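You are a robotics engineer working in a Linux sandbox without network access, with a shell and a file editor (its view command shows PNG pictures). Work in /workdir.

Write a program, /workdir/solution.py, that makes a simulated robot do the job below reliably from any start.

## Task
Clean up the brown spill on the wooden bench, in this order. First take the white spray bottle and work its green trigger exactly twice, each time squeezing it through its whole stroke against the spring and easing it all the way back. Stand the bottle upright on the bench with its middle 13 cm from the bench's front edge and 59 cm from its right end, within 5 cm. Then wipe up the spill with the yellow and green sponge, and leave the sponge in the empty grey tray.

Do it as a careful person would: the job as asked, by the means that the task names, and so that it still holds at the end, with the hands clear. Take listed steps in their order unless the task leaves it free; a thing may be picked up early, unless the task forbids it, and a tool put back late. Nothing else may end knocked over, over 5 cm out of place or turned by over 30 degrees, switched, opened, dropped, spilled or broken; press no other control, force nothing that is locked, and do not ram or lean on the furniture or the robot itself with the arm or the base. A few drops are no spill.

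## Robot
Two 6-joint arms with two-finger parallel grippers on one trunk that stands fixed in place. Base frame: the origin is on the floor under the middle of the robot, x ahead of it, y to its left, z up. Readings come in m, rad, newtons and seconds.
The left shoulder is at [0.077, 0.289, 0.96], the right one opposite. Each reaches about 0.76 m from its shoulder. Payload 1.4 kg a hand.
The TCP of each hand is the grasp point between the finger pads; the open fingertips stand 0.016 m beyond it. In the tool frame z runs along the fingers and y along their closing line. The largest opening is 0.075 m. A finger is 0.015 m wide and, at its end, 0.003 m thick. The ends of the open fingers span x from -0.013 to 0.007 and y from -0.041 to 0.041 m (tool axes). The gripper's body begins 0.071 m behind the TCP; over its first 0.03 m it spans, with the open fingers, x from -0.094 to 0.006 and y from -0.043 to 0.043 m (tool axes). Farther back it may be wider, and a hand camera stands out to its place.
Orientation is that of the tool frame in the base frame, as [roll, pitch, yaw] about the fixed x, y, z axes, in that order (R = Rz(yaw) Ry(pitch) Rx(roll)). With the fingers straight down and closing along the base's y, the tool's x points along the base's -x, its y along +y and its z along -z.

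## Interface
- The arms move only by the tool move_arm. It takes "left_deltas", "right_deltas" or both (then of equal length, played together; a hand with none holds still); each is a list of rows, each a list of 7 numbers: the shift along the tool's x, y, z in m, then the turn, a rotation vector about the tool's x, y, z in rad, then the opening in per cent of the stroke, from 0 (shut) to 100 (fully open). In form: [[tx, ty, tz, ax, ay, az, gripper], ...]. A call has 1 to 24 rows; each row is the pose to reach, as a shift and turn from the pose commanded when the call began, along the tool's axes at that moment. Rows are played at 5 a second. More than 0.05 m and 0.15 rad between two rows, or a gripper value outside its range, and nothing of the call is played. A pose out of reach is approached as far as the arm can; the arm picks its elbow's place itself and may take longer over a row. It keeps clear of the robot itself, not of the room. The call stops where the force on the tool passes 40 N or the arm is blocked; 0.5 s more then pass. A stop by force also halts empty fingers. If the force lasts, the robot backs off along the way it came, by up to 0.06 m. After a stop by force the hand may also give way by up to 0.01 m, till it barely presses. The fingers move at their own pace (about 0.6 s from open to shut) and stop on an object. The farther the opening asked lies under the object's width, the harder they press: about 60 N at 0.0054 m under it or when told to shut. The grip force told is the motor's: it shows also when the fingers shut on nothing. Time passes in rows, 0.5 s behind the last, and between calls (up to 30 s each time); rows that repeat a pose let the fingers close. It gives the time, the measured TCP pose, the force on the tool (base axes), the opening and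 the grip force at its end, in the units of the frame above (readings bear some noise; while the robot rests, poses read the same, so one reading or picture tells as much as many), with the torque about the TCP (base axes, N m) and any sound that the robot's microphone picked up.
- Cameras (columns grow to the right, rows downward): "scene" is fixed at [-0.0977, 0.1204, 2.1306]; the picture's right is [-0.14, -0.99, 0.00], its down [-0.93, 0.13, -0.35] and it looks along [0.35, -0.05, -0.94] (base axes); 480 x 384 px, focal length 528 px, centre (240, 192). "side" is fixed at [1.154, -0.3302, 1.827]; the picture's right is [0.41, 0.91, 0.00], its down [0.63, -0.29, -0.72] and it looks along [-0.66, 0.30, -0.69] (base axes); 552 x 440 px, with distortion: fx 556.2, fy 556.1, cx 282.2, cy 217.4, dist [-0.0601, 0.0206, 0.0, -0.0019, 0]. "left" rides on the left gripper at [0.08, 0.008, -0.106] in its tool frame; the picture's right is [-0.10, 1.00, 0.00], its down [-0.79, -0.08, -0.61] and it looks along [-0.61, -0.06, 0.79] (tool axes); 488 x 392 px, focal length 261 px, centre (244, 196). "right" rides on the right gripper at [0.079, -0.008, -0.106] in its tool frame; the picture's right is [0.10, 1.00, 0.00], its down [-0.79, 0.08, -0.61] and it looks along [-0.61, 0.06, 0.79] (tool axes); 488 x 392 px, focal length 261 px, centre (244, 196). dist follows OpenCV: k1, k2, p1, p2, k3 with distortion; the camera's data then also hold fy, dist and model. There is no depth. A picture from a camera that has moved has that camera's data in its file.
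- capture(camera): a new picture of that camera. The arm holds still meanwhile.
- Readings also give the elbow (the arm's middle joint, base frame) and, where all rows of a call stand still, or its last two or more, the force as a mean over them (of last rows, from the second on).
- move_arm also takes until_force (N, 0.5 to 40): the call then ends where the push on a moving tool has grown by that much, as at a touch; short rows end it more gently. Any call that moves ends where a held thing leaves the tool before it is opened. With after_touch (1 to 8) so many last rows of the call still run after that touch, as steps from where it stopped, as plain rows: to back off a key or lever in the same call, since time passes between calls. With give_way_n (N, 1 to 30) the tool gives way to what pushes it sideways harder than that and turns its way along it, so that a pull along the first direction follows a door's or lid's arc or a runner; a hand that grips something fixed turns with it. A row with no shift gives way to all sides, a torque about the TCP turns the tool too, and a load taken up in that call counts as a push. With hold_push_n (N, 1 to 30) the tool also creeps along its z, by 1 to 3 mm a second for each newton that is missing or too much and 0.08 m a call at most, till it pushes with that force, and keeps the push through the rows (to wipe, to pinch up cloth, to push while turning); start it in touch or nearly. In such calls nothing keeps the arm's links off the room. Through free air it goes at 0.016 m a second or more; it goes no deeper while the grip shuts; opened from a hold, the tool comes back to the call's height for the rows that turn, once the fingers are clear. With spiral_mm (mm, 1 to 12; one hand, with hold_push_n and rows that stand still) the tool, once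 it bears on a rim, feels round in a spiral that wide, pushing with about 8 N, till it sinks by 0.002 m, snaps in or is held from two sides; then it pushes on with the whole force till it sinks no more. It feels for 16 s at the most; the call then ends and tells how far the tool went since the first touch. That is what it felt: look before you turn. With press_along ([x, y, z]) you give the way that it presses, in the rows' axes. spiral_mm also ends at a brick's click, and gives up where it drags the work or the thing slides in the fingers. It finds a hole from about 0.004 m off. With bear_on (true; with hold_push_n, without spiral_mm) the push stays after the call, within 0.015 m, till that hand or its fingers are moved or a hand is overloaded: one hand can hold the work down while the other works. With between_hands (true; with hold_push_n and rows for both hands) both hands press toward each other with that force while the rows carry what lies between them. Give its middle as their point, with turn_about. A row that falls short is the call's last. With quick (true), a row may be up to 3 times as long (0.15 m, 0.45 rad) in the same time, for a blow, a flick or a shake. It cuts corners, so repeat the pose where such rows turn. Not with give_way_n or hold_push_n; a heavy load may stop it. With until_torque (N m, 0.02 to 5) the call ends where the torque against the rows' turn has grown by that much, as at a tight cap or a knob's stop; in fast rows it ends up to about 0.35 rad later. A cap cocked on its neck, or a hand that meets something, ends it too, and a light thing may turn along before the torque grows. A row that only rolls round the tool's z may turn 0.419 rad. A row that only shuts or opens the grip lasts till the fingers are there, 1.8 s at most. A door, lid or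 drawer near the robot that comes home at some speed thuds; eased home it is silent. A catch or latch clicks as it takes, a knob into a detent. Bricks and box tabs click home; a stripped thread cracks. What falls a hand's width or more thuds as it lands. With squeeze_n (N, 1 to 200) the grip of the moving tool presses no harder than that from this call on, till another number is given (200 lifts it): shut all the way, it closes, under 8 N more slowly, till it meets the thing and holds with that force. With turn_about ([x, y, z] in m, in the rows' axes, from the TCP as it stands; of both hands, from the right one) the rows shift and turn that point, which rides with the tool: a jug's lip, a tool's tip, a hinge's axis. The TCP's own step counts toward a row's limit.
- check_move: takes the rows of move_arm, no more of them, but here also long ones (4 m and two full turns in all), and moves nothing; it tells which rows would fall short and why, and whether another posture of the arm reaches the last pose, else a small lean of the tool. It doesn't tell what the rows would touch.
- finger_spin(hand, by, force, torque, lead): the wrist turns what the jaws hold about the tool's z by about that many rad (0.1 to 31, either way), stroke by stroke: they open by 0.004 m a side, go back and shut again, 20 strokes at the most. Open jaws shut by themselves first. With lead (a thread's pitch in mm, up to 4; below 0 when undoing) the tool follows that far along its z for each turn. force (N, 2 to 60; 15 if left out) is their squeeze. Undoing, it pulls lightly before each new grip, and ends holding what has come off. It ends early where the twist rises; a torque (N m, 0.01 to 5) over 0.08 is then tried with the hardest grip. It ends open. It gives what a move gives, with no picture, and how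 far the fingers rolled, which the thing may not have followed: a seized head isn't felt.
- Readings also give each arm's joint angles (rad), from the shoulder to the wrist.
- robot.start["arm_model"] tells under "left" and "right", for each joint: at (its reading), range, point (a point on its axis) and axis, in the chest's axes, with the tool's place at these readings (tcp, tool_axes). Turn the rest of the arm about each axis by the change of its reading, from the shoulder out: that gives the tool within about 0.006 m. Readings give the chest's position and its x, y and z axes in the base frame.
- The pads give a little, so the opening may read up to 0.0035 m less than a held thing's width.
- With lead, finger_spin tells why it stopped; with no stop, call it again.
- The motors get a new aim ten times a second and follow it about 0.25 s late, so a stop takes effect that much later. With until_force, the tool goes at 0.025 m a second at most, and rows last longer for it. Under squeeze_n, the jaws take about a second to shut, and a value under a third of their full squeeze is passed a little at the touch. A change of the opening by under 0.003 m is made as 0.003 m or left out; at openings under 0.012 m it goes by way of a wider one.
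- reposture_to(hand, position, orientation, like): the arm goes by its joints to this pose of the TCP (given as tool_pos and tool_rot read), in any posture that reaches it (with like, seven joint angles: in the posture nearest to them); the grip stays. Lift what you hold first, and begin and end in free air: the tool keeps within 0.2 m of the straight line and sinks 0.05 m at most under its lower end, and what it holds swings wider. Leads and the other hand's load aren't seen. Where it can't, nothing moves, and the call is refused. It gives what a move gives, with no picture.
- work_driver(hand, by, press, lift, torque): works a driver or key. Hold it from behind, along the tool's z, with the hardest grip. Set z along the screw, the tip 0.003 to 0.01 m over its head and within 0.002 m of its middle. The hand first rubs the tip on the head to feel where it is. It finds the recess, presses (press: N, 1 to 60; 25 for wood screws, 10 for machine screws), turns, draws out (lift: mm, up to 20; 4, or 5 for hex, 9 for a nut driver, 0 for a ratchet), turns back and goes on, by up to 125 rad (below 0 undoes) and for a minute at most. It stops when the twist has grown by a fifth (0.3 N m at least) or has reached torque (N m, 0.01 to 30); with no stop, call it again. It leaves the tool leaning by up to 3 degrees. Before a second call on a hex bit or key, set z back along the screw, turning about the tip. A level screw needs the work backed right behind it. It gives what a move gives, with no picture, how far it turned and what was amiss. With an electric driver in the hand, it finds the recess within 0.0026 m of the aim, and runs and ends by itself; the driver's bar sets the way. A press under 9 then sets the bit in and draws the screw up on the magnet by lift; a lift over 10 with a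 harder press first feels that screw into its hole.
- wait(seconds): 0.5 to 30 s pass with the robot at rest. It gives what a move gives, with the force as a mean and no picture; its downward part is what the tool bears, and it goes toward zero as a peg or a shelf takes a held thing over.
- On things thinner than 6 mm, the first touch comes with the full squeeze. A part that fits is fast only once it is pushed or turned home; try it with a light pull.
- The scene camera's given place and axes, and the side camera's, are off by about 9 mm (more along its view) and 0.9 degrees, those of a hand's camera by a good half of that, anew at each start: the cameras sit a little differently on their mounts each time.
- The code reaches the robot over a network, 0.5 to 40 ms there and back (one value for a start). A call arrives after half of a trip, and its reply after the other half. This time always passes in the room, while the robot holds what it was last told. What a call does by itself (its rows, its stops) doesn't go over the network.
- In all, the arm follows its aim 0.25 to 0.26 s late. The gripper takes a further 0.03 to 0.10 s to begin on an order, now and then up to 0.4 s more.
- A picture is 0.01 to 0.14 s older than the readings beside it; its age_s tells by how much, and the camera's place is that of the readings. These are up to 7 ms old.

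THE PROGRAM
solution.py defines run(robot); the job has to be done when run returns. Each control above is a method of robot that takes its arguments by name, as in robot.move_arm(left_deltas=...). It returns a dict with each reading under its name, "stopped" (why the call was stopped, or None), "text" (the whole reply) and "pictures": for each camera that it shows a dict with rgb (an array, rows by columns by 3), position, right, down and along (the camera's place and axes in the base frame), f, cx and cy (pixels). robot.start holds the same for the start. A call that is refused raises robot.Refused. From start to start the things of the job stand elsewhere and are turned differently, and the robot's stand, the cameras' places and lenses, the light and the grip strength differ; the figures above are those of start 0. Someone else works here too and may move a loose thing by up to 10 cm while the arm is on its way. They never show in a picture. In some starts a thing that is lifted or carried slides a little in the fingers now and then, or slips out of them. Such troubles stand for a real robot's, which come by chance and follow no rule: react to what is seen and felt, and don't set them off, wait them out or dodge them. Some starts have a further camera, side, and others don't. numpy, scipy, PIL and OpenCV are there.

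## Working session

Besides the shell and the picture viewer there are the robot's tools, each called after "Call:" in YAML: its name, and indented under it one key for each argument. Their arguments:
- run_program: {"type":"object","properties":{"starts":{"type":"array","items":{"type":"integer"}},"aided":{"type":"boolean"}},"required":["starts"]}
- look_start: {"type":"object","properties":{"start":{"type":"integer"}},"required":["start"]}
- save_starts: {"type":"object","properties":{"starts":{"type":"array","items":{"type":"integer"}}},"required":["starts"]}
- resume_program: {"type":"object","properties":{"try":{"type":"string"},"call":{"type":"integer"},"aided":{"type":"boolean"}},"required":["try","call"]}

Start 0 reads:
t: 0.0
left_tool_pos: [0.3169, 0.103, 0.9674]
left_tool_rot: [-3.129, 0.004, 3.138]
left_force: [-0.4, -0.5, 0.1]
left_wrist_torque: [-0.03, 0.02, 0.03]
left_gripper_width: 0.0751
left_finger_force: 0.0
left_joint angles: [0.576, 0.328, 0.0, 1.492, 1.312, 1.562, 0.572]
left_elbow: [0.148, 0.2431, 1.2099]
right_tool_pos: [0.2618, -0.4606, 1.0127]
right_tool_rot: [-3.128, -0.002, 3.138]
right_force: [0.6, 0.4, 0.1]
right_wrist_torque: [-0.02, -0.02, 0.01]
right_gripper_width: 0.0751
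right_finger_force: 0.0
right_joint angles: [-0.571, 0.084, 0.0, 1.609, 1.443, 1.583, -0.569]
right_elbow: [0.0951, -0.323, 1.2229]
chest position: [0.0, -0.0001, 0.96]
chest axes: [[1.0, -0.0002, 0.0], [0.0002, 1.0, 0.0], [0.0, 0.0, 1.0]]
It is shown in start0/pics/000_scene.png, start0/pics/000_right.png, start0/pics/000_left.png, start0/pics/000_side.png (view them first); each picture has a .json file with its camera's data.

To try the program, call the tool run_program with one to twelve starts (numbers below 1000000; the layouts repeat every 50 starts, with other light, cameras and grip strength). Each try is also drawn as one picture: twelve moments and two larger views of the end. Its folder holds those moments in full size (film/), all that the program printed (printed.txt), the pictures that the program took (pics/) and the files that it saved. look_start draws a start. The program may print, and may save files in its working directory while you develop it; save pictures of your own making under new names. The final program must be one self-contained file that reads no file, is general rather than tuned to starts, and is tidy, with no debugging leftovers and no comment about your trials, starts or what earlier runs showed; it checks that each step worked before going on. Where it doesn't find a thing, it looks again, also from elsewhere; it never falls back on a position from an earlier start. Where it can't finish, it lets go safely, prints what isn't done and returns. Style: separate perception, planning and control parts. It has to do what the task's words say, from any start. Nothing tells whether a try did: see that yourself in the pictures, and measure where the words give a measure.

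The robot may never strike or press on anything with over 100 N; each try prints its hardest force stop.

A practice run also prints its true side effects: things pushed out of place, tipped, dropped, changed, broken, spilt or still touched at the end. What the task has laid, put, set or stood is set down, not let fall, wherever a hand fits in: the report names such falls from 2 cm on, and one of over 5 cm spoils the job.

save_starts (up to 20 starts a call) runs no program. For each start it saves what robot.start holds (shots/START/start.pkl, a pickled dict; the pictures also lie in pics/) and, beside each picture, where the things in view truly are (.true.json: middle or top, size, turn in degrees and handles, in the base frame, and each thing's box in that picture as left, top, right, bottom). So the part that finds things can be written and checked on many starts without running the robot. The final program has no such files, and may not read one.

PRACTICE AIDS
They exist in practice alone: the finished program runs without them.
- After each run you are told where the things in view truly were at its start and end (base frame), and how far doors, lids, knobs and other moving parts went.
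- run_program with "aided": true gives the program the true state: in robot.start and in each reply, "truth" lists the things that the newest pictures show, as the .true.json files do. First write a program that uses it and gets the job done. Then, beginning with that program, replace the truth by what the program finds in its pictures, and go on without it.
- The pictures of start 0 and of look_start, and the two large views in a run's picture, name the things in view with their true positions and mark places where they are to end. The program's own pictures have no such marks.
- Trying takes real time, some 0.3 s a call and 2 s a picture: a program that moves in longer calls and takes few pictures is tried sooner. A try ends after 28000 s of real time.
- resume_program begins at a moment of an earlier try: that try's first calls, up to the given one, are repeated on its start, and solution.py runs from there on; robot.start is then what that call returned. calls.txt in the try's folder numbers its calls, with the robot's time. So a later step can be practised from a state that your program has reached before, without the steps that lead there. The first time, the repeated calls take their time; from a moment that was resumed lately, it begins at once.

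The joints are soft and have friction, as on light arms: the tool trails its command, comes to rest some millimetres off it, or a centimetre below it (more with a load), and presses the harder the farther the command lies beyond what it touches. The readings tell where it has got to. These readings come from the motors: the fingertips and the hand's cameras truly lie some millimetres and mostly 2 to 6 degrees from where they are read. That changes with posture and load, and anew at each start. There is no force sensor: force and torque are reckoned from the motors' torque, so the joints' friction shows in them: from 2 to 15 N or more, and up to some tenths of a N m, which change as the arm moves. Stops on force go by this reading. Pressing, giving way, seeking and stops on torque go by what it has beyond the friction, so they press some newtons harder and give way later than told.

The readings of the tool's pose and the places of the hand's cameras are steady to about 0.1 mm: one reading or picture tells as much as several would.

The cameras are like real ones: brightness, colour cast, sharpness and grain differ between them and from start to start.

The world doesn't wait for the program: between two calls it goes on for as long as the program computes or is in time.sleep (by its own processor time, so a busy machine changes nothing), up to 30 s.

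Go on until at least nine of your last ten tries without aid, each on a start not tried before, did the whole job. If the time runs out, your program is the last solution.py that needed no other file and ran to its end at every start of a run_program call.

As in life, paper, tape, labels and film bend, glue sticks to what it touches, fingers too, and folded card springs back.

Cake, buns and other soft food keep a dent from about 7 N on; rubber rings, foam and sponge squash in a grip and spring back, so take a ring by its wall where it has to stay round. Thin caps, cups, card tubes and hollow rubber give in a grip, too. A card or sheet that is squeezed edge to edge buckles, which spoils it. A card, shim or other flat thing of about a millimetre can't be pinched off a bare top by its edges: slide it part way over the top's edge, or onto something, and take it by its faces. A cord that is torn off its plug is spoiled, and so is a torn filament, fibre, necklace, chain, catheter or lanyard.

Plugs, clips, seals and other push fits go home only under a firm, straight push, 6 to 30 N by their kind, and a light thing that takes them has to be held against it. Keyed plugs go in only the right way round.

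```bash
cd /workdir; ls -laR . | head -50; cat start0/pics/*.json; nproc; free -g; python3 -c "import cv2, scipy, numpy; print(cv2.__version__, scipy.__version__, numpy.__version__)"
```

```text
.:
total 16
drwxr-xr-x  4 agent agent 4096 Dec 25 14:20 .
drwxr-xr-x 22 root  root  4096 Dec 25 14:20 ..
drwxr-xr-x  2 agent agent 4096 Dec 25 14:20 pics
drwxr-xr-x  3 agent agent 4096 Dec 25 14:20 start0

./pics:
total 8
drwxr-xr-x 2 agent agent 4096 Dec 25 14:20 .
drwxr-xr-x 4 agent agent 4096 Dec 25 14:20 ..

./start0:
total 12
drwxr-xr-x 3 agent agent 4096 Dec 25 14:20 .
drwxr-xr-x 4 agent agent 4096 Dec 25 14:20 ..
drwxr-xr-x 2 agent agent 4096 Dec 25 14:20 pics

./start0/pics:
total 1044
drwxr-xr-x 2 agent agent   4096 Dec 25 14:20 .
drwxr-xr-x 3 agent agent   4096 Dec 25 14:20 ..
-rw-r--r-- 1 agent agent    196 Jan  1  1970 000_left.json
-rw-r--r-- 1 agent agent 271873 Jan  1  1970 000_left.png
-rw-r--r-- 1 agent agent    198 Jan  1  1970 000_right.json
-rw-r--r-- 1 agent agent 203487 Jan  1  1970 000_right.png
-rw-r--r-- 1 agent agent    200 Jan  1  1970 000_scene.json
-rw-r--r-- 1 agent agent 251249 Jan  1  1970 000_scene.png
-rw-r--r-- 1 agent agent    272 Jan  1  1970 000_side.json
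-rw-r--r-- 1 agent agent 310856 Jan  1  1970 000_side.png
{"position": [0.2365, 0.1135, 1.0738], "right": [0.1, 0.9949, -0.0121], "down": [0.785, -0.0715, 0.6155], "along": [0.6115, -0.0711, -0.7881], "f": 260.6, "cx": 244.0, "cy": 196.0, "age_s": 0.032}{"position": [0.1816, -0.4669, 1.1186], "right": [-0.0944, 0.9955, -0.0131], "down": [0.789, 0.0828, 0.6087], "along": [0.607, 0.0471, -0.7933], "f": 260.6, "cx": 244.0, "cy": 196.0, "age_s": 0.048}{"position": [-0.0977, 0.1204, 2.1306], "right": [-0.1382, -0.9904, 0.0], "down": [-0.9281, 0.1295, -0.3491], "along": [0.3457, -0.0482, -0.9371], "f": 527.5, "cx": 240.0, "cy": 192.0, "age_s": 0.025}{"position": [1.154, -0.3302, 1.827], "right": [0.4141, 0.9102, 0.0], "down": [0.6311, -0.2871, -0.7206], "along": [-0.6559, 0.2984, -0.6934], "f": 556.2, "cx": 282.2, "cy": 217.4, "fy": 556.1, "dist": [-0.0601, 0.0206, 0.0, -0.0019, 0], "model": "radial", "age_s": 0.036}2
               total        used        free      shared  buff/cache   available
Mem:               3           0           3           0           0           3
Swap:              0           0           0
4.12.0 1.16.1 2.3.5
```

View /workdir/start0/pics/000_scene.png

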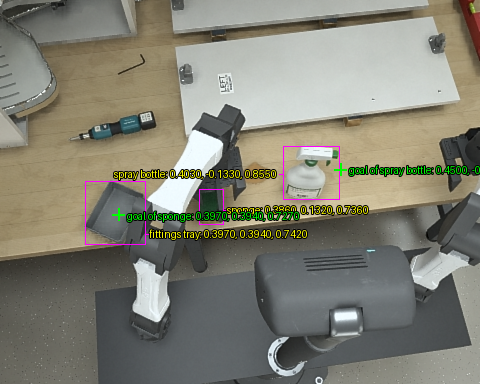

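View /workdir/start0/pics/000_side.png

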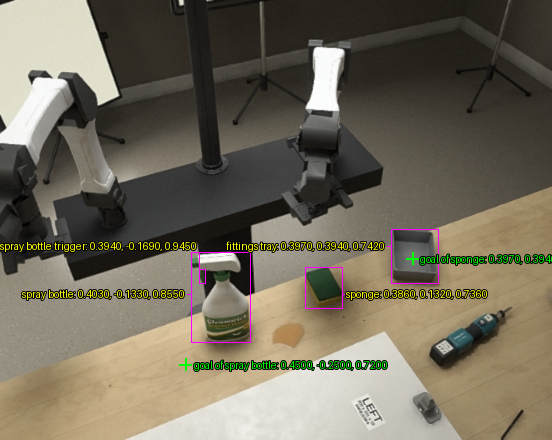

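View /workdir/start0/pics/000_left.png

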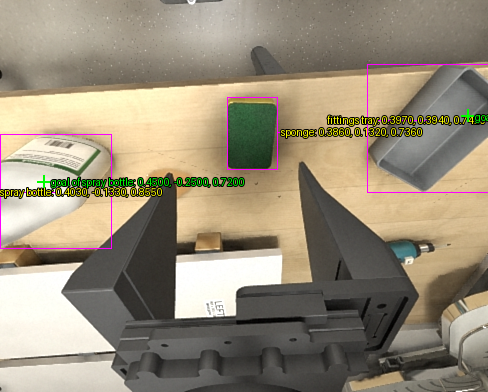

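View /workdir/start0/pics/000_right.png

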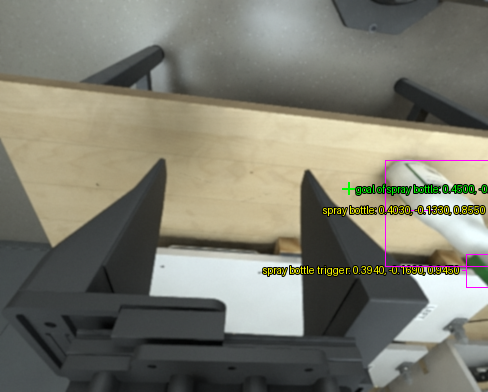

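Call:
save_starts:
  starts: [0,1,2,3,4,5,6,7,8,9,10,11,12,13,14,15,16,17,18,19]

```text
shots/0: start.pkl, pics/000_scene.true.json, pics/000_right.true.json, pics/000_left.true.json, pics/000_side.true.json
shots/1: start.pkl, pics/000_scene.true.json, pics/000_right.true.json, pics/000_left.true.json, pics/000_side.true.json
shots/2: start.pkl, pics/000_scene.true.json, pics/000_right.true.json, pics/000_left.true.json, pics/000_side.true.json
shots/3: start.pkl, pics/000_scene.true.json, pics/000_right.true.json, pics/000_left.true.json, pics/000_side.true.json
shots/4: start.pkl, pics/000_scene.true.json, pics/000_right.true.json, pics/000_left.true.json, pics/000_side.true.json
shots/5: start.pkl, pics/000_scene.true.json, pics/000_right.true.json, pics/000_left.true.json, pics/000_side.true.json
shots/6: start.pkl, pics/000_scene.true.json, pics/000_right.true.json, pics/000_left.true.json, pics/000_side.true.json
shots/7: start.pkl, pics/000_scene.true.json, pics/000_right.true.json, pics/000_left.true.json, pics/000_side.true.json
shots/8: start.pkl, pics/000_scene.true.json, pics/000_right.true.json, pics/000_left.true.json, pics/000_side.true.json
shots/9: start.pkl, pics/000_scene.true.json, pics/000_right.true.json, pics/000_left.true.json, pics/000_side.true.json
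shots/10: start.pkl, pics/000_scene.true.json, pics/000_right.true.json, pics/000_left.true.json, pics/000_side.true.json
shots/11: start.pkl, pics/000_scene.true.json, pics/000_right.true.json, pics/000_left.true.json, pics/000_side.true.json
shots/12: start.pkl, pics/000_scene.true.json, pics/000_right.true.json, pics/000_left.true.json, pics/000_side.true.json
shots/13: start.pkl, pics/000_scene.true.json, pics/000_right.true.json, pics/000_left.true.json, pics/000_side.true.json
shots/14: start.pkl, pics/000_scene.true.json, pics/000_right.true.json, pics/000_left.true.json, pics/000_side.true.json
shots/15: start.pkl, pics/000_scene.true.json, pics/000_right.true.json, pics/000_left.true.json, pics/000_side.true.json
shots/16: start.pkl, pics/000_scene.true.json, pics/000_right.true.json, pics/000_left.true.json, pics/000_side.true.json
shots/17: start.pkl, pics/000_scene.true.json, pics/000_right.true.json, pics/000_left.true.json, pics/000_side.true.json
shots/18: start.pkl, pics/000_scene.true.json, pics/000_right.true.json, pics/000_left.true.json, pics/000_side.true.json
shots/19: start.pkl, pics/000_scene.true.json, pics/000_right.true.json, pics/000_left.true.json, pics/000_side.true.json
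```

```bash
cd /workdir; ls -R shots/0; cat shots/0/pics/*true.json; python3 -c "
import pickle
d=pickle.load(open('shots/0/start.pkl','rb'))
for k,v in d.items():
    if k=='pictures':
        for c,p in v.items(): print(c,{a:(b if a!='rgb' else b.shape) for a,b in p.items()})
    else: print(k,repr(v))
"
```

```text
shots/0:
pics
start.pkl

shots/0/pics:
000_left.json
000_left.png
000_left.true.json
000_right.json
000_right.png
000_right.true.json
000_scene.json
000_scene.png
000_scene.true.json
000_side.json
000_side.png
000_side.true.json
{"time_s": 0.0, "things": [{"name": "spray bottle trigger", "centre": [0.394, -0.169, 0.945], "handles": [[0.392, -0.176, 0.94]], "moves": "turns", "axis": [0.97, -0.26, 0.0], "pivot": [0.395, -0.165, 0.968], "now": -0.0, "shut_open": [0.0, 20.0]}, {"name": "spray bottle", "centre": [0.403, -0.133, 0.855], "size": [0.111, 0.058, 0.27], "yaw": 75.0, "tilt": 0, "foot_top_z": [0.72, 0.99], "box": [0, 134, 111, 248]}, {"name": "bench front strip", "top": [0.45, 0.05, 0.72], "size": [1.2, 0.23], "yaw": -90.0}, {"name": "sponge", "centre": [0.386, 0.132, 0.736], "corners": [[0.433, 0.158, 0.723], [0.344, 0.166, 0.737], [0.339, 0.106, 0.723], [0.428, 0.098, 0.723]], "top_z": 0.752, "box": [227, 97, 277, 169]}, {"name": "fittings tray", "centre": [0.397, 0.394, 0.742], "size": [0.11, 0.15, 0.045], "yaw": -121.0, "tilt": 0, "foot_top_z": [0.72, 0.765], "box": [367, 64, 488, 192]}]}{"time_s": 0.0, "things": [{"name": "spray bottle trigger", "centre": [0.394, -0.169, 0.945], "handles": [[0.392, -0.176, 0.94]], "moves": "turns", "axis": [0.97, -0.26, 0.0], "pivot": [0.395, -0.165, 0.968], "now": -0.0, "shut_open": [0.0, 20.0], "box": [466, 254, 488, 287]}, {"name": "spray bottle", "centre": [0.403, -0.133, 0.855], "size": [0.111, 0.058, 0.27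], "yaw": 75.0, "tilt": 0, "foot_top_z": [0.72, 0.99], "box": [385, 160, 488, 266]}, {"name": "bench front strip", "top": [0.45, 0.05, 0.72], "size": [1.2, 0.23], "yaw": -90.0}, {"name": "sponge", "centre": [0.386, 0.132, 0.736], "corners": [[0.433, 0.158, 0.723], [0.344, 0.166, 0.737], [0.339, 0.106, 0.723], [0.428, 0.098, 0.723]], "top_z": 0.752}, {"name": "fittings tray", "centre": [0.397, 0.394, 0.742], "size": [0.11, 0.15, 0.045], "yaw": -121.0, "tilt": 0, "foot_top_z": [0.72, 0.765]}]}{"time_s": 0.0, "things": [{"name": "spray bottle trigger", "centre": [0.394, -0.169, 0.945], "handles": [[0.392, -0.176, 0.94]], "moves": "turns", "axis": [0.97, -0.26, 0.0], "pivot": [0.395, -0.165, 0.968], "now": -0.0, "shut_open": [0.0, 20.0]}, {"name": "spray bottle", "centre": [0.403, -0.133, 0.855], "size": [0.111, 0.058, 0.27], "yaw": 75.0, "tilt": 0, "foot_top_z": [0.72, 0.99], "box": [283, 146, 339, 199]}, {"name": "bench front strip", "top": [0.45, 0.05, 0.72], "size": [1.2, 0.23], "yaw": -90.0}, {"name": "sponge", "centre": [0.386, 0.132, 0.736], "corners": [[0.433, 0.158, 0.723], [0.344, 0.166, 0.737], [0.339, 0.106, 0.723], [0.428, 0.098, 0.723]], "top_z": 0.752, "box": [199, 189, 223, 224]}, {"name": "fittings tray", "centre": [0.397, 0.394, 0.742], "size": [0.11, 0.15, 0.045], "yaw": -121.0, "tilt": 0, "foot_top_z": [0.72, 0.765], "box": [85, 181, 145, 244]}]}{"time_s": 0.0, "things": [{"name": "spray bottle trigger", "centre": [0.394, -0.169, 0.945], "handles": [[0.392, -0.176, 0.94]], "moves": "turns", "axis": [0.97, -0.26, 0.0], "pivot": [0.395, -0.165, 0.968], "now": -0.0, "shut_open": [0.0, 20.0], "box": [199, 269, 205, 283]}, {"name": "spray bottle", "centre": [0.403, -0.133, 0.855], "size": [0.111, 0.058, 0.27], "yaw": 75.0, "tilt": 0, "foot_top_z": [0.72, 0.99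], "box": [191, 252, 250, 342]}, {"name": "bench front strip", "top": [0.45, 0.05, 0.72], "size": [1.2, 0.23], "yaw": -90.0}, {"name": "sponge", "centre": [0.386, 0.132, 0.736], "corners": [[0.433, 0.158, 0.723], [0.344, 0.166, 0.737], [0.339, 0.106, 0.723], [0.428, 0.098, 0.723]], "top_z": 0.752, "box": [305, 267, 342, 308]}, {"name": "fittings tray", "centre": [0.397, 0.394, 0.742], "size": [0.11, 0.15, 0.045], "yaw": -121.0, "tilt": 0, "foot_top_z": [0.72, 0.765], "box": [391, 229, 438, 283]}]}stopped None
text 't: 0.0\nleft_tool_pos: [0.3169, 0.103, 0.9674]\nleft_tool_rot: [-3.129, 0.004, 3.138]\nleft_force: [-0.4, -0.5, 0.1]\nleft_wrist_torque: [-0.03, 0.02, 0.03]\nleft_gripper_width: 0.0751\nleft_finger_force: 0.0\nleft_joint angles: [0.576, 0.328, 0.0, 1.492, 1.312, 1.562, 0.572]\nleft_elbow: [0.148, 0.2431, 1.2099]\nright_tool_pos: [0.2618, -0.4606, 1.0127]\nright_tool_rot: [-3.128, -0.002, 3.138]\nright_force: [0.6, 0.4, 0.1]\nright_wrist_torque: [-0.02, -0.02, 0.01]\nright_gripper_width: 0.0751\nright_finger_force: 0.0\nright_joint angles: [-0.571, 0.084, 0.0, 1.609, 1.443, 1.583, -0.569]\nright_elbow: [0.0951, -0.323, 1.2229]\nchest position: [0.0, -0.0001, 0.96]\nchest axes: [[1.0, -0.0002, 0.0], [0.0002, 1.0, 0.0], [0.0, 0.0, 1.0]]'
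t 0.0
left_tool_pos [0.3169, 0.103, 0.9674]
left_tool_rot [-3.129, 0.004, 3.138]
left_force [-0.4, -0.5, 0.1]
left_wrist_torque [-0.03, 0.02, 0.03]
left_gripper_width 0.0751
left_finger_force 0.0
left_joint angles [0.576, 0.328, 0.0, 1.492, 1.312, 1.562, 0.572]
left_elbow [0.148, 0.2431, 1.2099]
right_tool_pos [0.2618, -0.4606, 1.0127]
right_tool_rot [-3.128, -0.002, 3.138]
right_force [0.6, 0.4, 0.1]
right_wrist_torque [-0.02, -0.02, 0.01]
right_gripper_width 0.0751
right_finger_force 0.0
right_joint angles [-0.571, 0.084, 0.0, 1.609, 1.443, 1.583, -0.569]
right_elbow [0.0951, -0.323, 1.2229]
chest position [0.0, -0.0001, 0.96]
chest axes [[1.0, -0.0002, 0.0], [0.0002, 1.0, 0.0], [0.0, 0.0, 1.0]]
scene {'position': array([-0.0977,  0.1204,  2.1306]), 'right': array([-0.1382, -0.9904,  0.    ]), 'down': array([-0.9281,  0.1295, -0.3491]), 'along': array([ 0.3457, -0.0482, -0.9371]), 'f': 527.5, 'cx': 240.0, 'cy': 192.0, 'age_s': 0.025, 'rgb': (384, 480, 3)}
right {'position': array([ 0.1816, -0.4669,  1.1186]), 'right': array([-0.0944,  0.9955, -0.0131]), 'down': array([0.789 , 0.0828, 0.6087]), 'along': array([ 0.607 ,  0.0471, -0.7933]), 'f': 260.6, 'cx': 244.0, 'cy': 196.0, 'age_s': 0.048, 'rgb': (392, 488, 3)}
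left {'position': array([0.2365, 0.1135, 1.0738]), 'right': array([ 0.1   ,  0.9949, -0.0121]), 'down': array([ 0.785 , -0.0715,  0.6155]), 'along': array([ 0.6115, -0.0711, -0.7881]), 'f': 260.6, 'cx': 244.0, 'cy': 196.0, 'age_s': 0.032, 'rgb': (392, 488, 3)}
side {'position': array([ 1.154 , -0.3302,  1.827 ]), 'right': array([0.4141, 0.9102, 0.    ]), 'down': array([ 0.6311, -0.2871, -0.7206]), 'along': array([-0.6559,  0.2984, -0.6934]), 'f': 556.2, 'cx': 282.2, 'cy': 217.4, 'fy': 556.1, 'dist': array([-0.0601,  0.0206,  0.    , -0.0019,  0.    ]), 'model': 'radial', 'age_s': 0.036, 'rgb': (440, 552, 3)}
arm_model {'left': {'at': [0.57596, 0.3276, 0.0, 1.49191, 1.31249, 1.56259, 0.57317], 'range': [[-2.58309, 3.01942], [-1.53589, 2.05949], [0.0, 0.0], [0.03491, 3.05433], [-1.53589, 1.53589], [0.03491, 3.10669], [-2.05949, 2.05949]], 'point': [[0.06, 0.3, -0.0409], [0.0768, 0.2891, 0.0], [0.0768, 0.2891, 0.0], [0.148, 0.2428, 0.25], [0.3595, 0.1054, 0.2478], [0.3933, 0.0836, 0.1742], [0.3603, 0.1047, 0.1385]], 'axis': [[0.0, 0.0, -1.0], [0.5447, 0.8387, 0.0], [0.0, 0.0, 0.0], [0.5447, 0.8387, 0.0], [0.5447, 0.8387, 0.0], [0.8386, -0.5446, 0.0096], [-0.0036, 0.0121, 0.9999]], 'slides': [False, False, False, False, False, False, False], 'tcp': [0.3167, 0.1032, 0.0074], 'tool_axes': [[-1.0, 0.0028, -0.0036], [0.0029, 0.9999, -0.0121], [0.0036, -0.0121, -0.9999]]}, 'right': {'at': [-0.57107, 0.0836, 0.0, 1.6085, 1.44426, 1.58336, -0.5681], 'range': [[-2.58309, 3.01942], [-1.53589, 2.05949], [0.0, 0.0], [0.03491, 3.05433], [-1.53589, 1.53589], [0.03491, 3.10669], [-2.05949, 2.05949]], 'point': [[0.06, -0.3, -0.0409], [0.0768, -0.3108, 0.0], [0.0768, -0.3108, 0.0], [0.0954, -0.3227, 0.2631], [0.3061, -0.4581, 0.293], [0.3396, -0.4797, 0.2192], [0.3063, -0.4588, 0.1837]], 'axis':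 [[0.0, 0.0, 1.0], [0.5406, 0.8413, 0.0], [0.0, 0.0, 0.0], [0.5406, 0.8413, 0.0], [0.5406, 0.8413, 0.0], [-0.8413, 0.5406, -0.0053], [-0.0024, -0.0134, -0.9999]], 'slides': [False, False, False, False, False, False, False], 'tcp': [0.262, -0.4604, 0.0528], 'tool_axes': [[-1.0, 0.0031, 0.0023], [0.003, 0.9999, -0.0134], [-0.0024, -0.0134, -0.9999]]}}
```

Call:
save_starts:
  starts: [20,21,22,23,24,25,26,27,28,29,30,31,32,33,34,35,36,37,38,39]

```text
shots/20: start.pkl, pics/000_scene.true.json, pics/000_right.true.json, pics/000_left.true.json, pics/000_side.true.json
shots/21: start.pkl, pics/000_scene.true.json, pics/000_right.true.json, pics/000_left.true.json, pics/000_side.true.json
shots/22: start.pkl, pics/000_scene.true.json, pics/000_right.true.json, pics/000_left.true.json, pics/000_side.true.json
shots/23: start.pkl, pics/000_scene.true.json, pics/000_right.true.json, pics/000_left.true.json, pics/000_side.true.json
shots/24: start.pkl, pics/000_scene.true.json, pics/000_right.true.json, pics/000_left.true.json, pics/000_side.true.json
shots/25: start.pkl, pics/000_scene.true.json, pics/000_right.true.json, pics/000_left.true.json, pics/000_side.true.json
shots/26: start.pkl, pics/000_scene.true.json, pics/000_right.true.json, pics/000_left.true.json, pics/000_side.true.json
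shots/27: start.pkl, pics/000_scene.true.json, pics/000_right.true.json, pics/000_left.true.json, pics/000_side.true.json
shots/28: start.pkl, pics/000_scene.true.json, pics/000_right.true.json, pics/000_left.true.json, pics/000_side.true.json
shots/29: start.pkl, pics/000_scene.true.json, pics/000_right.true.json, pics/000_left.true.json, pics/000_side.true.json
shots/30: start.pkl, pics/000_scene.true.json, pics/000_right.true.json, pics/000_left.true.json, pics/000_side.true.json
shots/31: start.pkl, pics/000_scene.true.json, pics/000_right.true.json, pics/000_left.true.json, pics/000_side.true.json
shots/32: start.pkl, pics/000_scene.true.json, pics/000_right.true.json, pics/000_left.true.json, pics/000_side.true.json
shots/33: start.pkl, pics/000_scene.true.json, pics/000_right.true.json, pics/000_left.true.json, pics/000_side.true.json
shots/34: start.pkl, pics/000_scene.true.json, pics/000_right.true.json, pics/000_left.true.json, pics/000_side.true.json
shots/35: start.pkl, pics/000_scene.true.json, pics/000_right.true.json, pics/000_left.true.json, pics/000_side.true.json
shots/36: start.pkl, pics/000_scene.true.json, pics/000_right.true.json, pics/000_left.true.json, pics/000_side.true.json
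shots/37: start.pkl, pics/000_scene.true.json, pics/000_right.true.json, pics/000_left.true.json, pics/000_side.true.json
shots/38: start.pkl, pics/000_scene.true.json, pics/000_right.true.json, pics/000_left.true.json, pics/000_side.true.json
shots/39: start.pkl, pics/000_scene.true.json, pics/000_right.true.json, pics/000_left.true.json, pics/000_side.true.json
```

```bash
cd /workdir; cat > summ.py <<'E'
import pickle,json,glob,os,sys
import numpy as np
for s in sorted(map(int,os.listdir('shots'))):
    d=pickle.load(open(f'shots/{s}/start.pkl','rb'))
    th={}
    for f in glob.glob(f'shots/{s}/pics/*true.json'):
        for t in json.load(open(f))['things']: th[t['name']]=t
    b=th['spray bottle'];sp=th['sponge'];tr=th['fittings tray'];be=th['bench front strip']
    c=np.array(sp['corners']); e=c[0]-c[1]
    print(s,'side' in d['pictures'],'B',b['centre'],b['size'],b['yaw'],'S',sp['centre'],round(np.degrees(np.arctan2(e[1],e[0]))),'T',tr['centre'][:2],tr['size'],tr['yaw'],'be',be['top'],be['size'],be['yaw'],[k for k in th if k not in('spray bottle','sponge','fittings tray','bench front strip','spray bottle trigger')])
for s in sorted(map(int,os.listdir('shots'))):
    d=pickle.load(open(f'shots/{s}/start.pkl','rb'))
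    p=d['pictures']['scene']
    print(s,d['left_tool_pos'],d['right_tool_pos'],d['chest position'],p['position'],p['along'],p['f'],p['rgb'].shape,d['pictures']['left']['f'])
E
python3 summ.py
```

```text
0 True B [0.403, -0.133, 0.855] [0.111, 0.058, 0.27] 75.0 S [0.386, 0.132, 0.736] -5 T [0.397, 0.394] [0.11, 0.15, 0.045] -121.0 be [0.45, 0.05, 0.72] [1.2, 0.23] -90.0 []
1 True B [0.563, -0.214, 0.855] [0.111, 0.058, 0.27] -139.0 S [0.521, 0.062, 0.736] -18 T [0.528, 0.36] [0.11, 0.15, 0.045] 64.0 be [0.5, 0.0, 0.72] [1.2, 0.23] -90.0 []
2 True B [0.431, -0.124, 0.855] [0.111, 0.058, 0.27] 106.0 S [0.409, 0.168, 0.736] -82 T [0.505, 0.352] [0.11, 0.15, 0.045] -43.0 be [0.5, 0.1, 0.72] [1.2, 0.23] -90.0 []
3 True B [0.419, -0.178, 0.855] [0.111, 0.058, 0.27] 118.0 S [0.449, 0.125, 0.736] -87 T [0.457, 0.337] [0.11, 0.15, 0.045] -60.0 be [0.5, 0.0, 0.72] [1.2, 0.23] -90.0 []
4 True B [0.554, -0.12, 0.855] [0.111, 0.058, 0.27] -150.0 S [0.412, 0.192, 0.736] -79 T [0.538, 0.422] [0.11, 0.15, 0.045] -73.0 be [0.5, 0.1, 0.72] [1.2, 0.23] -90.0 []
5 True B [0.616, -0.12, 0.855] [0.111, 0.058, 0.27] 5.0 S [0.517, 0.186, 0.736] -81 T [0.498, 0.448] [0.11, 0.15, 0.045] 153.0 be [0.55, 0.1, 0.72] [1.2, 0.23] -90.0 []
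6 True B [0.507, -0.115, 0.855] [0.111, 0.058, 0.27] 93.0 S [0.563, 0.111, 0.736] -87 T [0.615, 0.383] [0.11, 0.15, 0.045] -31.0 be [0.55, 0.05, 0.72] [1.2, 0.23] -90.0 []
7 True B [0.468, -0.132, 0.855] [0.111, 0.058, 0.27] 52.0 S [0.386, 0.15, 0.736] -29 T [0.379, 0.283] [0.11, 0.15, 0.045] -92.0 be [0.45, 0.05, 0.72] [1.2, 0.23] -90.0 []
8 True B [0.493, -0.165, 0.855] [0.111, 0.058, 0.27] -106.0 S [0.515, 0.137, 0.736] -73 T [0.43, 0.35] [0.11, 0.15, 0.045] 33.0 be [0.45, 0.05, 0.72] [1.2, 0.23] -90.0 []
9 True B [0.483, -0.122, 0.855] [0.111, 0.058, 0.27] -34.0 S [0.498, 0.17, 0.736] -11 T [0.562, 0.363] [0.11, 0.15, 0.045] 160.0 be [0.55, 0.05, 0.72] [1.2, 0.23] -90.0 []
10 True B [0.432, -0.139, 0.855] [0.111, 0.058, 0.27] 116.0 S [0.493, 0.149, 0.736] -29 T [0.507, 0.343] [0.11, 0.15, 0.045] -58.0 be [0.5, 0.05, 0.72] [1.2, 0.23] -90.0 []
11 True B [0.528, -0.206, 0.855] [0.111, 0.058, 0.27] 177.0 S [0.451, 0.126, 0.736] -72 T [0.579, 0.27] [0.11, 0.15, 0.045] 10.0 be [0.5, 0.0, 0.72] [1.2, 0.23] -90.0 []
12 True B [0.446, -0.163, 0.855] [0.111, 0.058, 0.27] 9.0 S [0.477, 0.162, 0.736] -87 T [0.43, 0.346] [0.11, 0.15, 0.045] 24.0 be [0.5, 0.05, 0.72] [1.2, 0.23] -90.0 []
13 True B [0.506, -0.07, 0.855] [0.111, 0.058, 0.27] -134.0 S [0.553, 0.183, 0.736] -4 T [0.494, 0.307] [0.11, 0.15, 0.045] -100.0 be [0.5, 0.1, 0.72] [1.2, 0.23] -90.0 []
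14 True B [0.455, -0.153, 0.855] [0.111, 0.058, 0.27] 20.0 S [0.449, 0.143, 0.736] -64 T [0.478, 0.36] [0.11, 0.15, 0.045] -34.0 be [0.5, 0.05, 0.72] [1.2, 0.23] -90.0 []
15 True B [0.458, -0.166, 0.855] [0.111, 0.058, 0.27] -6.0 S [0.506, 0.076, 0.736] -82 T [0.464, 0.335] [0.11, 0.15, 0.045] -88.0 be [0.45, 0.0, 0.72] [1.2, 0.23] -90.0 ['screwdriver battery']
16 True B [0.484, -0.126, 0.855] [0.111, 0.058, 0.27] -167.0 S [0.401, 0.116, 0.736] -43 T [0.47, 0.378] [0.11, 0.15, 0.045] 144.0 be [0.45, 0.05, 0.72] [1.2, 0.23] -90.0 []
17 True B [0.435, -0.153, 0.855] [0.111, 0.058, 0.27] 167.0 S [0.522, 0.162, 0.736] -8 T [0.486, 0.298] [0.11, 0.15, 0.045] 174.0 be [0.5, 0.05, 0.72] [1.2, 0.23] -90.0 []
18 True B [0.464, -0.097, 0.855] [0.111, 0.058, 0.27] -178.0 S [0.466, 0.101, 0.736] -10 T [0.552, 0.406] [0.11, 0.15, 0.045] 124.0 be [0.55, 0.05, 0.72] [1.2, 0.23] -90.0 []
19 True B [0.476, -0.151, 0.855] [0.111, 0.058, 0.27] 109.0 S [0.397, 0.123, 0.736] -33 T [0.409, 0.302] [0.11, 0.15, 0.045] -117.0 be [0.45, 0.05, 0.72] [1.2, 0.23] -90.0 []
20 True B [0.426, -0.096, 0.855] [0.111, 0.058, 0.27] -30.0 S [0.482, 0.171, 0.736] -69 T [0.482, 0.412] [0.11, 0.15, 0.045] 101.0 be [0.45, 0.1, 0.72] [1.2, 0.23] -90.0 []
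21 True B [0.5, -0.183, 0.855] [0.111, 0.058, 0.27] -160.0 S [0.565, 0.078, 0.736] -63 T [0.514, 0.271] [0.11, 0.15, 0.045] -18.0 be [0.5, 0.0, 0.72] [1.2, 0.23] -90.0 []
22 True B [0.533, -0.165, 0.855] [0.111, 0.058, 0.27] 92.0 S [0.474, 0.161, 0.736] -66 T [0.487, 0.384] [0.11, 0.15, 0.045] -59.0 be [0.5, 0.05, 0.72] [1.2, 0.23] -90.0 []
23 True B [0.406, -0.149, 0.855] [0.111, 0.058, 0.27] 96.0 S [0.451, 0.133, 0.736] -25 T [0.42, 0.297] [0.11, 0.15, 0.045] -2.0 be [0.45, 0.05, 0.72] [1.2, 0.23] -90.0 []
24 True B [0.521, -0.091, 0.855] [0.111, 0.058, 0.27] 4.0 S [0.595, 0.202, 0.736] -56 T [0.54, 0.403] [0.11, 0.15, 0.045] 139.0 be [0.55, 0.1, 0.72] [1.2, 0.23] -90.0 []
25 True B [0.58, -0.191, 0.855] [0.111, 0.058, 0.27] -75.0 S [0.551, 0.094, 0.736] -21 T [0.574, 0.363] [0.11, 0.15, 0.045] -88.0 be [0.55, 0.0, 0.72] [1.2, 0.23] -90.0 []
26 True B [0.431, -0.142, 0.855] [0.111, 0.058, 0.27] 120.0 S [0.505, 0.147, 0.736] -30 T [0.44, 0.387] [0.11, 0.15, 0.045] 35.0 be [0.5, 0.05, 0.72] [1.2, 0.23] -90.0 []
27 True B [0.494, -0.114, 0.855] [0.111, 0.058, 0.27] 147.0 S [0.543, 0.146, 0.736] -77 T [0.468, 0.328] [0.11, 0.15, 0.045] -165.0 be [0.5, 0.05, 0.72] [1.2, 0.23] -90.0 []
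28 True B [0.451, -0.077, 0.855] [0.111, 0.058, 0.27] -47.0 S [0.43, 0.193, 0.736] -69 T [0.553, 0.449] [0.11, 0.15, 0.045] -130.0 be [0.5, 0.1, 0.72] [1.2, 0.23] -90.0 []
29 True B [0.617, -0.057, 0.855] [0.111, 0.058, 0.27] -12.0 S [0.482, 0.192, 0.736] -24 T [0.521, 0.382] [0.11, 0.15, 0.045] 142.0 be [0.55, 0.1, 0.72] [1.2, 0.23] -90.0 []
30 True B [0.513, -0.131, 0.855] [0.111, 0.058, 0.27] 96.0 S [0.415, 0.147, 0.736] -41 T [0.443, 0.378] [0.11, 0.15, 0.045] 54.0 be [0.5, 0.05, 0.72] [1.2, 0.23] -90.0 []
31 True B [0.487, -0.096, 0.855] [0.111, 0.058, 0.27] 44.0 S [0.419, 0.3, 0.736] -15 T [0.573, 0.37] [0.11, 0.15, 0.045] 145.0 be [0.5, 0.1, 0.72] [1.2, 0.23] -90.0 []
32 True B [0.492, -0.184, 0.855] [0.111, 0.058, 0.27] 3.0 S [0.512, 0.09, 0.736] -46 T [0.419, 0.304] [0.11, 0.15, 0.045] 158.0 be [0.45, 0.0, 0.72] [1.2, 0.23] -90.0 ['screwdriver battery']
33 True B [0.517, -0.202, 0.855] [0.111, 0.058, 0.27] 20.0 S [0.489, 0.067, 0.736] -15 T [0.44, 0.261] [0.11, 0.15, 0.045] 71.0 be [0.45, 0.0, 0.72] [1.2, 0.23] -90.0 ['screwdriver battery']
34 True B [0.558, -0.171, 0.855] [0.111, 0.058, 0.27] -38.0 S [0.459, 0.137, 0.736] -38 T [0.454, 0.331] [0.11, 0.15, 0.045] -73.0 be [0.5, 0.05, 0.72] [1.2, 0.23] -90.0 []
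35 True B [0.463, -0.143, 0.855] [0.111, 0.058, 0.27] -31.0 S [0.427, 0.169, 0.736] -6 T [0.57, 0.413] [0.11, 0.15, 0.045] 15.0 be [0.5, 0.05, 0.72] [1.2, 0.23] -90.0 []
36 True B [0.508, -0.201, 0.855] [0.111, 0.058, 0.27] -171.0 S [0.458, 0.097, 0.736] -61 T [0.512, 0.261] [0.11, 0.15, 0.045] 167.0 be [0.5, 0.0, 0.72] [1.2, 0.23] -90.0 []
37 True B [0.467, -0.102, 0.855] [0.111, 0.058, 0.27] 47.0 S [0.499, 0.195, 0.736] -13 T [0.545, 0.397] [0.11, 0.15, 0.045] 35.0 be [0.5, 0.1, 0.72] [1.2, 0.23] -90.0 ['screwdriver battery']
38 True B [0.532, -0.2, 0.855] [0.111, 0.058, 0.27] 111.0 S [0.449, 0.151, 0.736] -13 T [0.42, 0.286] [0.11, 0.15, 0.045] -90.0 be [0.45, 0.05, 0.72] [1.2, 0.23] -90.0 []
39 True B [0.458, -0.151, 0.855] [0.111, 0.058, 0.27] -52.0 S [0.483, 0.123, 0.736] -70 T [0.553, 0.294] [0.11, 0.15, 0.045] 7.0 be [0.5, 0.05, 0.72] [1.2, 0.23] -90.0 []
0 [0.3169, 0.103, 0.9674] [0.2618, -0.4606, 1.0127] [0.0, -0.0001, 0.96] [-0.0977  0.1204  2.1306] [ 0.3457 -0.0482 -0.9371] 527.5 (384, 480, 3) 260.6
1 [0.2647, 0.0631, 0.9669] [0.2799, -0.1813, 1.0184] [-0.0, -0.0, 0.9598] [0.3024 0.3057 1.7375] [ 0.1412 -0.3024 -0.9427] 327.2 (384, 480, 3) 260.6
2 [0.2867, 0.1704, 0.9937] [0.2691, -0.4543, 0.9644] [0.0002, -0.0001, 0.9599] [ 0.2458 -0.2574  1.7867] [ 0.1709  0.3576 -0.9181] 418.0 (384, 480, 3) 260.6
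3 [0.2664, 0.0664, 0.9665] [0.248, -0.4799, 0.9645] [0.0, -0.0001, 0.9599] [0.8556 0.0979 2.0757] [-0.3886 -0.0869 -0.9173] 527.5 (384, 480, 3) 260.6
4 [0.3019, 0.1386, 0.9669] [0.273, -0.4467, 1.0128] [0.0001, 0.0, 0.9598] [0.5421 0.3926 2.143 ] [-0.0903 -0.2379 -0.9671] 494.0 (384, 480, 3) 260.6
5 [0.3075, 0.1279, 0.9665] [0.2732, -0.4481, 0.9646] [-0.0, -0.0001, 0.9601] [0.5268 0.3267 1.8428] [-0.1105 -0.2285 -0.9673] 376.3 (384, 480, 3) 260.6
6 [0.2535, 0.0964, 1.0064] [0.2642, -0.463, 0.964] [-0.0001, 0.0, 0.9601] [ 0.2161 -0.1398  1.8272] [ 0.2155  0.1526 -0.9645] 329.2 (384, 480, 3) 260.6
7 [0.3205, 0.0981, 0.9664] [0.2594, -0.4699, 0.9872] [0.0001, -0.0001, 0.9599] [ 1.2115 -0.6027  2.171 ] [-0.5392  0.3572 -0.7627] 527.5 (384, 480, 3) 260.6
8 [0.2573, 0.0949, 1.0176] [0.2553, -0.4681, 1.0235] [-0.0, -0.0001, 0.9599] [0.2364 0.1526 1.8124] [ 0.1133 -0.1169 -0.9867] 379.2 (384, 480, 3) 260.6
9 [0.2912, 0.1624, 1.0238] [0.2642, -0.4603, 0.965] [-0.0001, -0.0, 0.9599] [0.715  0.2505 1.7679] [-0.3108 -0.2185 -0.925 ] 438.4 (384, 480, 3) 260.6
10 [0.2524, 0.1026, 1.009] [0.2622, -0.4685, 0.9652] [0.0003, -0.0002, 0.9601] [0.7319 0.1091 1.7563] [-0.3786 -0.0878 -0.9214] 472.5 (384, 480, 3) 260.6
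11 [0.2646, 0.062, 0.9676] [0.2732, -0.1916, 1.0229] [0.0001, 0.0001, 0.9599] [0.6435 0.2242 1.6855] [-0.2491 -0.2398 -0.9383] 430.4 (384, 480, 3) 260.6
12 [0.3496, 0.1815, 0.9664] [0.2594, -0.4697, 1.0188] [-0.0001, -0.0001, 0.9601] [0.4311 0.232  1.7987] [-0.1081 -0.2028 -0.9732] 396.9 (384, 480, 3) 260.6
13 [0.3404, 0.1999, 0.9668] [0.3155, -0.1049, 0.9663] [0.0001, -0.0002, 0.9599] [0.4449 0.2318 1.7138] [-0.0723 -0.1974 -0.9777] 423.7 (384, 480, 3) 260.6
14 [0.3163, 0.1034, 0.9673] [0.2605, -0.4673, 0.9654] [0.0, -0.0, 0.9599] [0.5443 0.2965 1.7765] [-0.2061 -0.2585 -0.9438] 401.6 (384, 480, 3) 260.6
15 [0.3065, 0.1301, 0.9669] [0.2454, -0.481, 0.9652] [0.0001, -0.0001, 0.96] [0.3856 0.2034 2.1512] [-0.0359 -0.1491 -0.9882] 518.0 (384, 480, 3) 260.6
16 [0.2543, 0.096, 1.0036] [0.262, -0.4644, 0.9642] [-0.0001, 0.0, 0.9602] [0.6053 0.2603 1.7781] [-0.2946 -0.2155 -0.931 ] 425.3 (384, 480, 3) 260.6
17 [0.3191, 0.0923, 0.9674] [0.2571, -0.4699, 0.9654] [-0.0, 0.0, 0.9599] [1.0037 0.3677 1.3993] [-0.7071 -0.3842 -0.5937] 496.2 (384, 480, 3) 260.6
18 [0.3445, 0.195, 0.9665] [0.2646, -0.4572, 0.988] [-0.0, -0.0, 0.9599] [0.6399 0.1867 1.8237] [-0.2276 -0.1311 -0.9649] 451.3 (384, 480, 3) 260.6
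19 [0.3174, 0.0934, 0.9666] [0.2557, -0.4758, 0.9652] [-0.0001, 0.0, 0.9601] [0.9436 0.0913 1.5622] [-0.6703 -0.081  -0.7377] 486.5 (384, 480, 3) 260.6
20 [0.3088, 0.1265, 1.0048] [0.2736, -0.443, 0.964] [0.0, -0.0, 0.9599] [0.3626 0.3376 2.1534] [-0.002  -0.2348 -0.9721] 438.4 (384, 480, 3) 260.6
21 [0.2563, 0.0914, 1.0209] [0.3006, -0.1432, 1.0137] [0.0, 0.0002, 0.96] [0.4328 0.225  1.7186] [-0.0583 -0.261  -0.9636] 358.8 (384, 480, 3) 260.6
22 [0.308, 0.1253, 0.9665] [0.2611, -0.4658, 0.9644] [-0.0, -0.0003, 0.9601] [ 0.1656 -0.3451  2.1272] [ 0.2394  0.2781 -0.9302] 527.5 (384, 480, 3) 260.6
23 [0.3198, 0.0934, 0.9672] [0.2559, -0.4731, 1.0111] [0.0002, -0.0001, 0.9601] [-0.1104 -0.302   2.0591] [ 0.3934  0.1725 -0.903 ] 527.5 (384, 480, 3) 260.6
24 [0.2989, 0.1465, 0.9965] [0.2768, -0.4478, 0.9883] [0.0001, -0.0, 0.9598] [0.3911 0.1756 1.8536] [ 0.0534 -0.103  -0.9932] 389.2 (384, 480, 3) 260.6
25 [0.2587, 0.0907, 0.9962] [0.3393, -0.2022, 0.9667] [0.0001, -0.0001, 0.9599] [0.3272 0.2842 1.7337] [ 0.1693 -0.2806 -0.9448] 330.5 (384, 480, 3) 260.6
26 [0.3067, 0.1315, 1.0079] [0.2637, -0.4659, 0.9651] [0.0, -0.0001, 0.96] [0.7438 0.0504 1.7751] [-0.414  -0.0361 -0.9095] 394.4 (384, 480, 3) 260.6
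27 [0.3067, 0.1294, 0.9667] [0.2631, -0.464, 0.9644] [0.0001, -0.0001, 0.9602] [ 0.6652 -0.6538  1.5098] [-0.3438  0.6903 -0.6366] 527.5 (384, 480, 3) 260.6
28 [0.3294, 0.2187, 0.966] [0.2802, -0.4379, 0.9658] [-0.0, -0.0, 0.96] [0.4704 0.4319 2.1626] [-0.0662 -0.2364 -0.9694] 466.2 (384, 480, 3) 260.6
29 [0.3448, 0.1877, 0.9668] [0.277, -0.4448, 0.9647] [0.0001, -0.0, 0.9601] [0.5314 0.2783 1.814 ] [-0.1133 -0.2255 -0.9676] 388.6 (384, 480, 3) 260.6
30 [0.3157, 0.1067, 0.9675] [0.2637, -0.4626, 0.9646] [0.0001, -0.0, 0.96] [ 0.3744 -0.4937  2.1024] [-0.0066  0.4376 -0.8991] 527.5 (384, 480, 3) 260.6
31 [0.285, 0.1754, 0.9931] [0.2782, -0.4389, 0.9636] [0.0, -0.0, 0.9602] [0.2894 0.4893 2.0837] [ 0.1131 -0.3241 -0.9392] 527.5 (384, 480, 3) 260.6
32 [0.3119, 0.1163, 0.9669] [0.2433, -0.4882, 0.9651] [-0.0001, -0.0001, 0.9602] [0.545  0.2637 1.7551] [-0.2672 -0.2706 -0.9249] 434.9 (384, 480, 3) 260.6
33 [0.3135, 0.1123, 0.9669] [0.2382, -0.4935, 0.9878] [0.0001, 0.0, 0.9601] [0.409  0.3168 2.0928] [-0.0378 -0.2638 -0.9638] 527.5 (384, 480, 3) 260.6
34 [0.2591, 0.089, 1.0025] [0.2553, -0.4712, 0.9968] [-0.0, 0.0001, 0.9601] [0.5322 0.261  1.7774] [-0.1877 -0.2604 -0.9471] 426.9 (384, 480, 3) 260.6
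35 [0.3136, 0.1146, 0.9666] [0.2654, -0.4614, 0.9642] [0.0001, 0.0, 0.96] [0.3832 0.2106 1.8495] [ 0.0516 -0.1559 -0.9864] 367.0 (384, 480, 3) 260.6
36 [0.2539, 0.0968, 1.0034] [0.284, -0.1757, 1.0118] [0.0, 0.0001, 0.9601] [0.265  0.6753 1.3947] [ 0.1756 -0.767  -0.6172] 388.1 (384, 480, 3) 260.6
37 [0.3716, 0.1923, 0.9669] [0.2751, -0.4469, 0.9638] [-0.0001, -0.0001, 0.9601] [0.2773 0.3638 2.1484] [ 0.1059 -0.2391 -0.9652] 509.7 (384, 480, 3) 260.6
38 [0.3143, 0.1085, 0.9671] [0.2504, -0.4774, 0.9951] [-0.0002, -0.0001, 0.9601] [0.7904 0.5359 1.4005] [-0.5257 -0.5886 -0.6142] 434.7 (384, 480, 3) 260.6
39 [0.2641, 0.0711, 0.9944] [0.2544, -0.4721, 0.9644] [-0.0001, 0.0001, 0.9602] [ 0.1105 -0.0683  2.1303] [ 0.2536  0.0731 -0.9645] 527.5 (384, 480, 3) 260.6
```

Call:
save_starts:
  starts: [40,41,42,43,44,45,46,47,48,49,50,51,52,53,54,55,56,57,58,59]

```text
shots/40: start.pkl, pics/000_scene.true.json, pics/000_right.true.json, pics/000_left.true.json, pics/000_side.true.json
shots/41: start.pkl, pics/000_scene.true.json, pics/000_right.true.json, pics/000_left.true.json, pics/000_side.true.json
shots/42: start.pkl, pics/000_scene.true.json, pics/000_right.true.json, pics/000_left.true.json, pics/000_side.true.json
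shots/43: start.pkl, pics/000_scene.true.json, pics/000_right.true.json, pics/000_left.true.json, pics/000_side.true.json
shots/44: start.pkl, pics/000_scene.true.json, pics/000_right.true.json, pics/000_left.true.json, pics/000_side.true.json
shots/45: start.pkl, pics/000_scene.true.json, pics/000_right.true.json, pics/000_left.true.json, pics/000_side.true.json
shots/46: start.pkl, pics/000_scene.true.json, pics/000_right.true.json, pics/000_left.true.json, pics/000_side.true.json
shots/47: start.pkl, pics/000_scene.true.json, pics/000_right.true.json, pics/000_left.true.json, pics/000_side.true.json
shots/48: start.pkl, pics/000_scene.true.json, pics/000_right.true.json, pics/000_left.true.json, pics/000_side.true.json
shots/49: start.pkl, pics/000_scene.true.json, pics/000_right.true.json, pics/000_left.true.json, pics/000_side.true.json
shots/50: start.pkl, pics/000_scene.true.json, pics/000_right.true.json, pics/000_left.true.json, pics/000_side.true.json
shots/51: start.pkl, pics/000_scene.true.json, pics/000_right.true.json, pics/000_left.true.json, pics/000_side.true.json
shots/52: start.pkl, pics/000_scene.true.json, pics/000_right.true.json, pics/000_left.true.json, pics/000_side.true.json
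shots/53: start.pkl, pics/000_scene.true.json, pics/000_right.true.json, pics/000_left.true.json, pics/000_side.true.json
shots/54: start.pkl, pics/000_scene.true.json, pics/000_right.true.json, pics/000_left.true.json, pics/000_side.true.json
shots/55: start.pkl, pics/000_scene.true.json, pics/000_right.true.json, pics/000_left.true.json, pics/000_side.true.json
shots/56: start.pkl, pics/000_scene.true.json, pics/000_right.true.json, pics/000_left.true.json, pics/000_side.true.json
shots/57: start.pkl, pics/000_scene.true.json, pics/000_right.true.json, pics/000_left.true.json, pics/000_side.true.json
shots/58: start.pkl, pics/000_scene.true.json, pics/000_right.true.json, pics/000_left.true.json, pics/000_side.true.json
shots/59: start.pkl, pics/000_scene.true.json, pics/000_right.true.json, pics/000_left.true.json, pics/000_side.true.json
```

```bash
cd /workdir; mkdir -p v; cat > mont.py <<'E'
import pickle,sys,cv2,numpy as np
cam=sys.argv[1]; ss=list(map(int,sys.argv[3:]))
ims=[]
for s in ss:
    d=pickle.load(open(f'shots/{s}/start.pkl','rb'))
    if cam not in d['pictures']: continue
    im=d['pictures'][cam]['rgb'][:,:,::-1].copy()
    cv2.putText(im,str(s),(5,25),0,0.8,(0,0,255),2); ims.append(im)
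while len(ims)%4: ims.append(ims[0]*0)
cv2.imwrite(sys.argv[2],np.vstack([np.hstack(ims[i:i+4]) for i in range(0,len(ims),4)]))
E
python3 mont.py scene v/m1.png 0 1 2 3 4 5 6 7 8 9 10 11; python3 mont.py side v/m2.png 0 1 2 3 4 5 6 7 8 9 10 11
```

```text
(no output)
```

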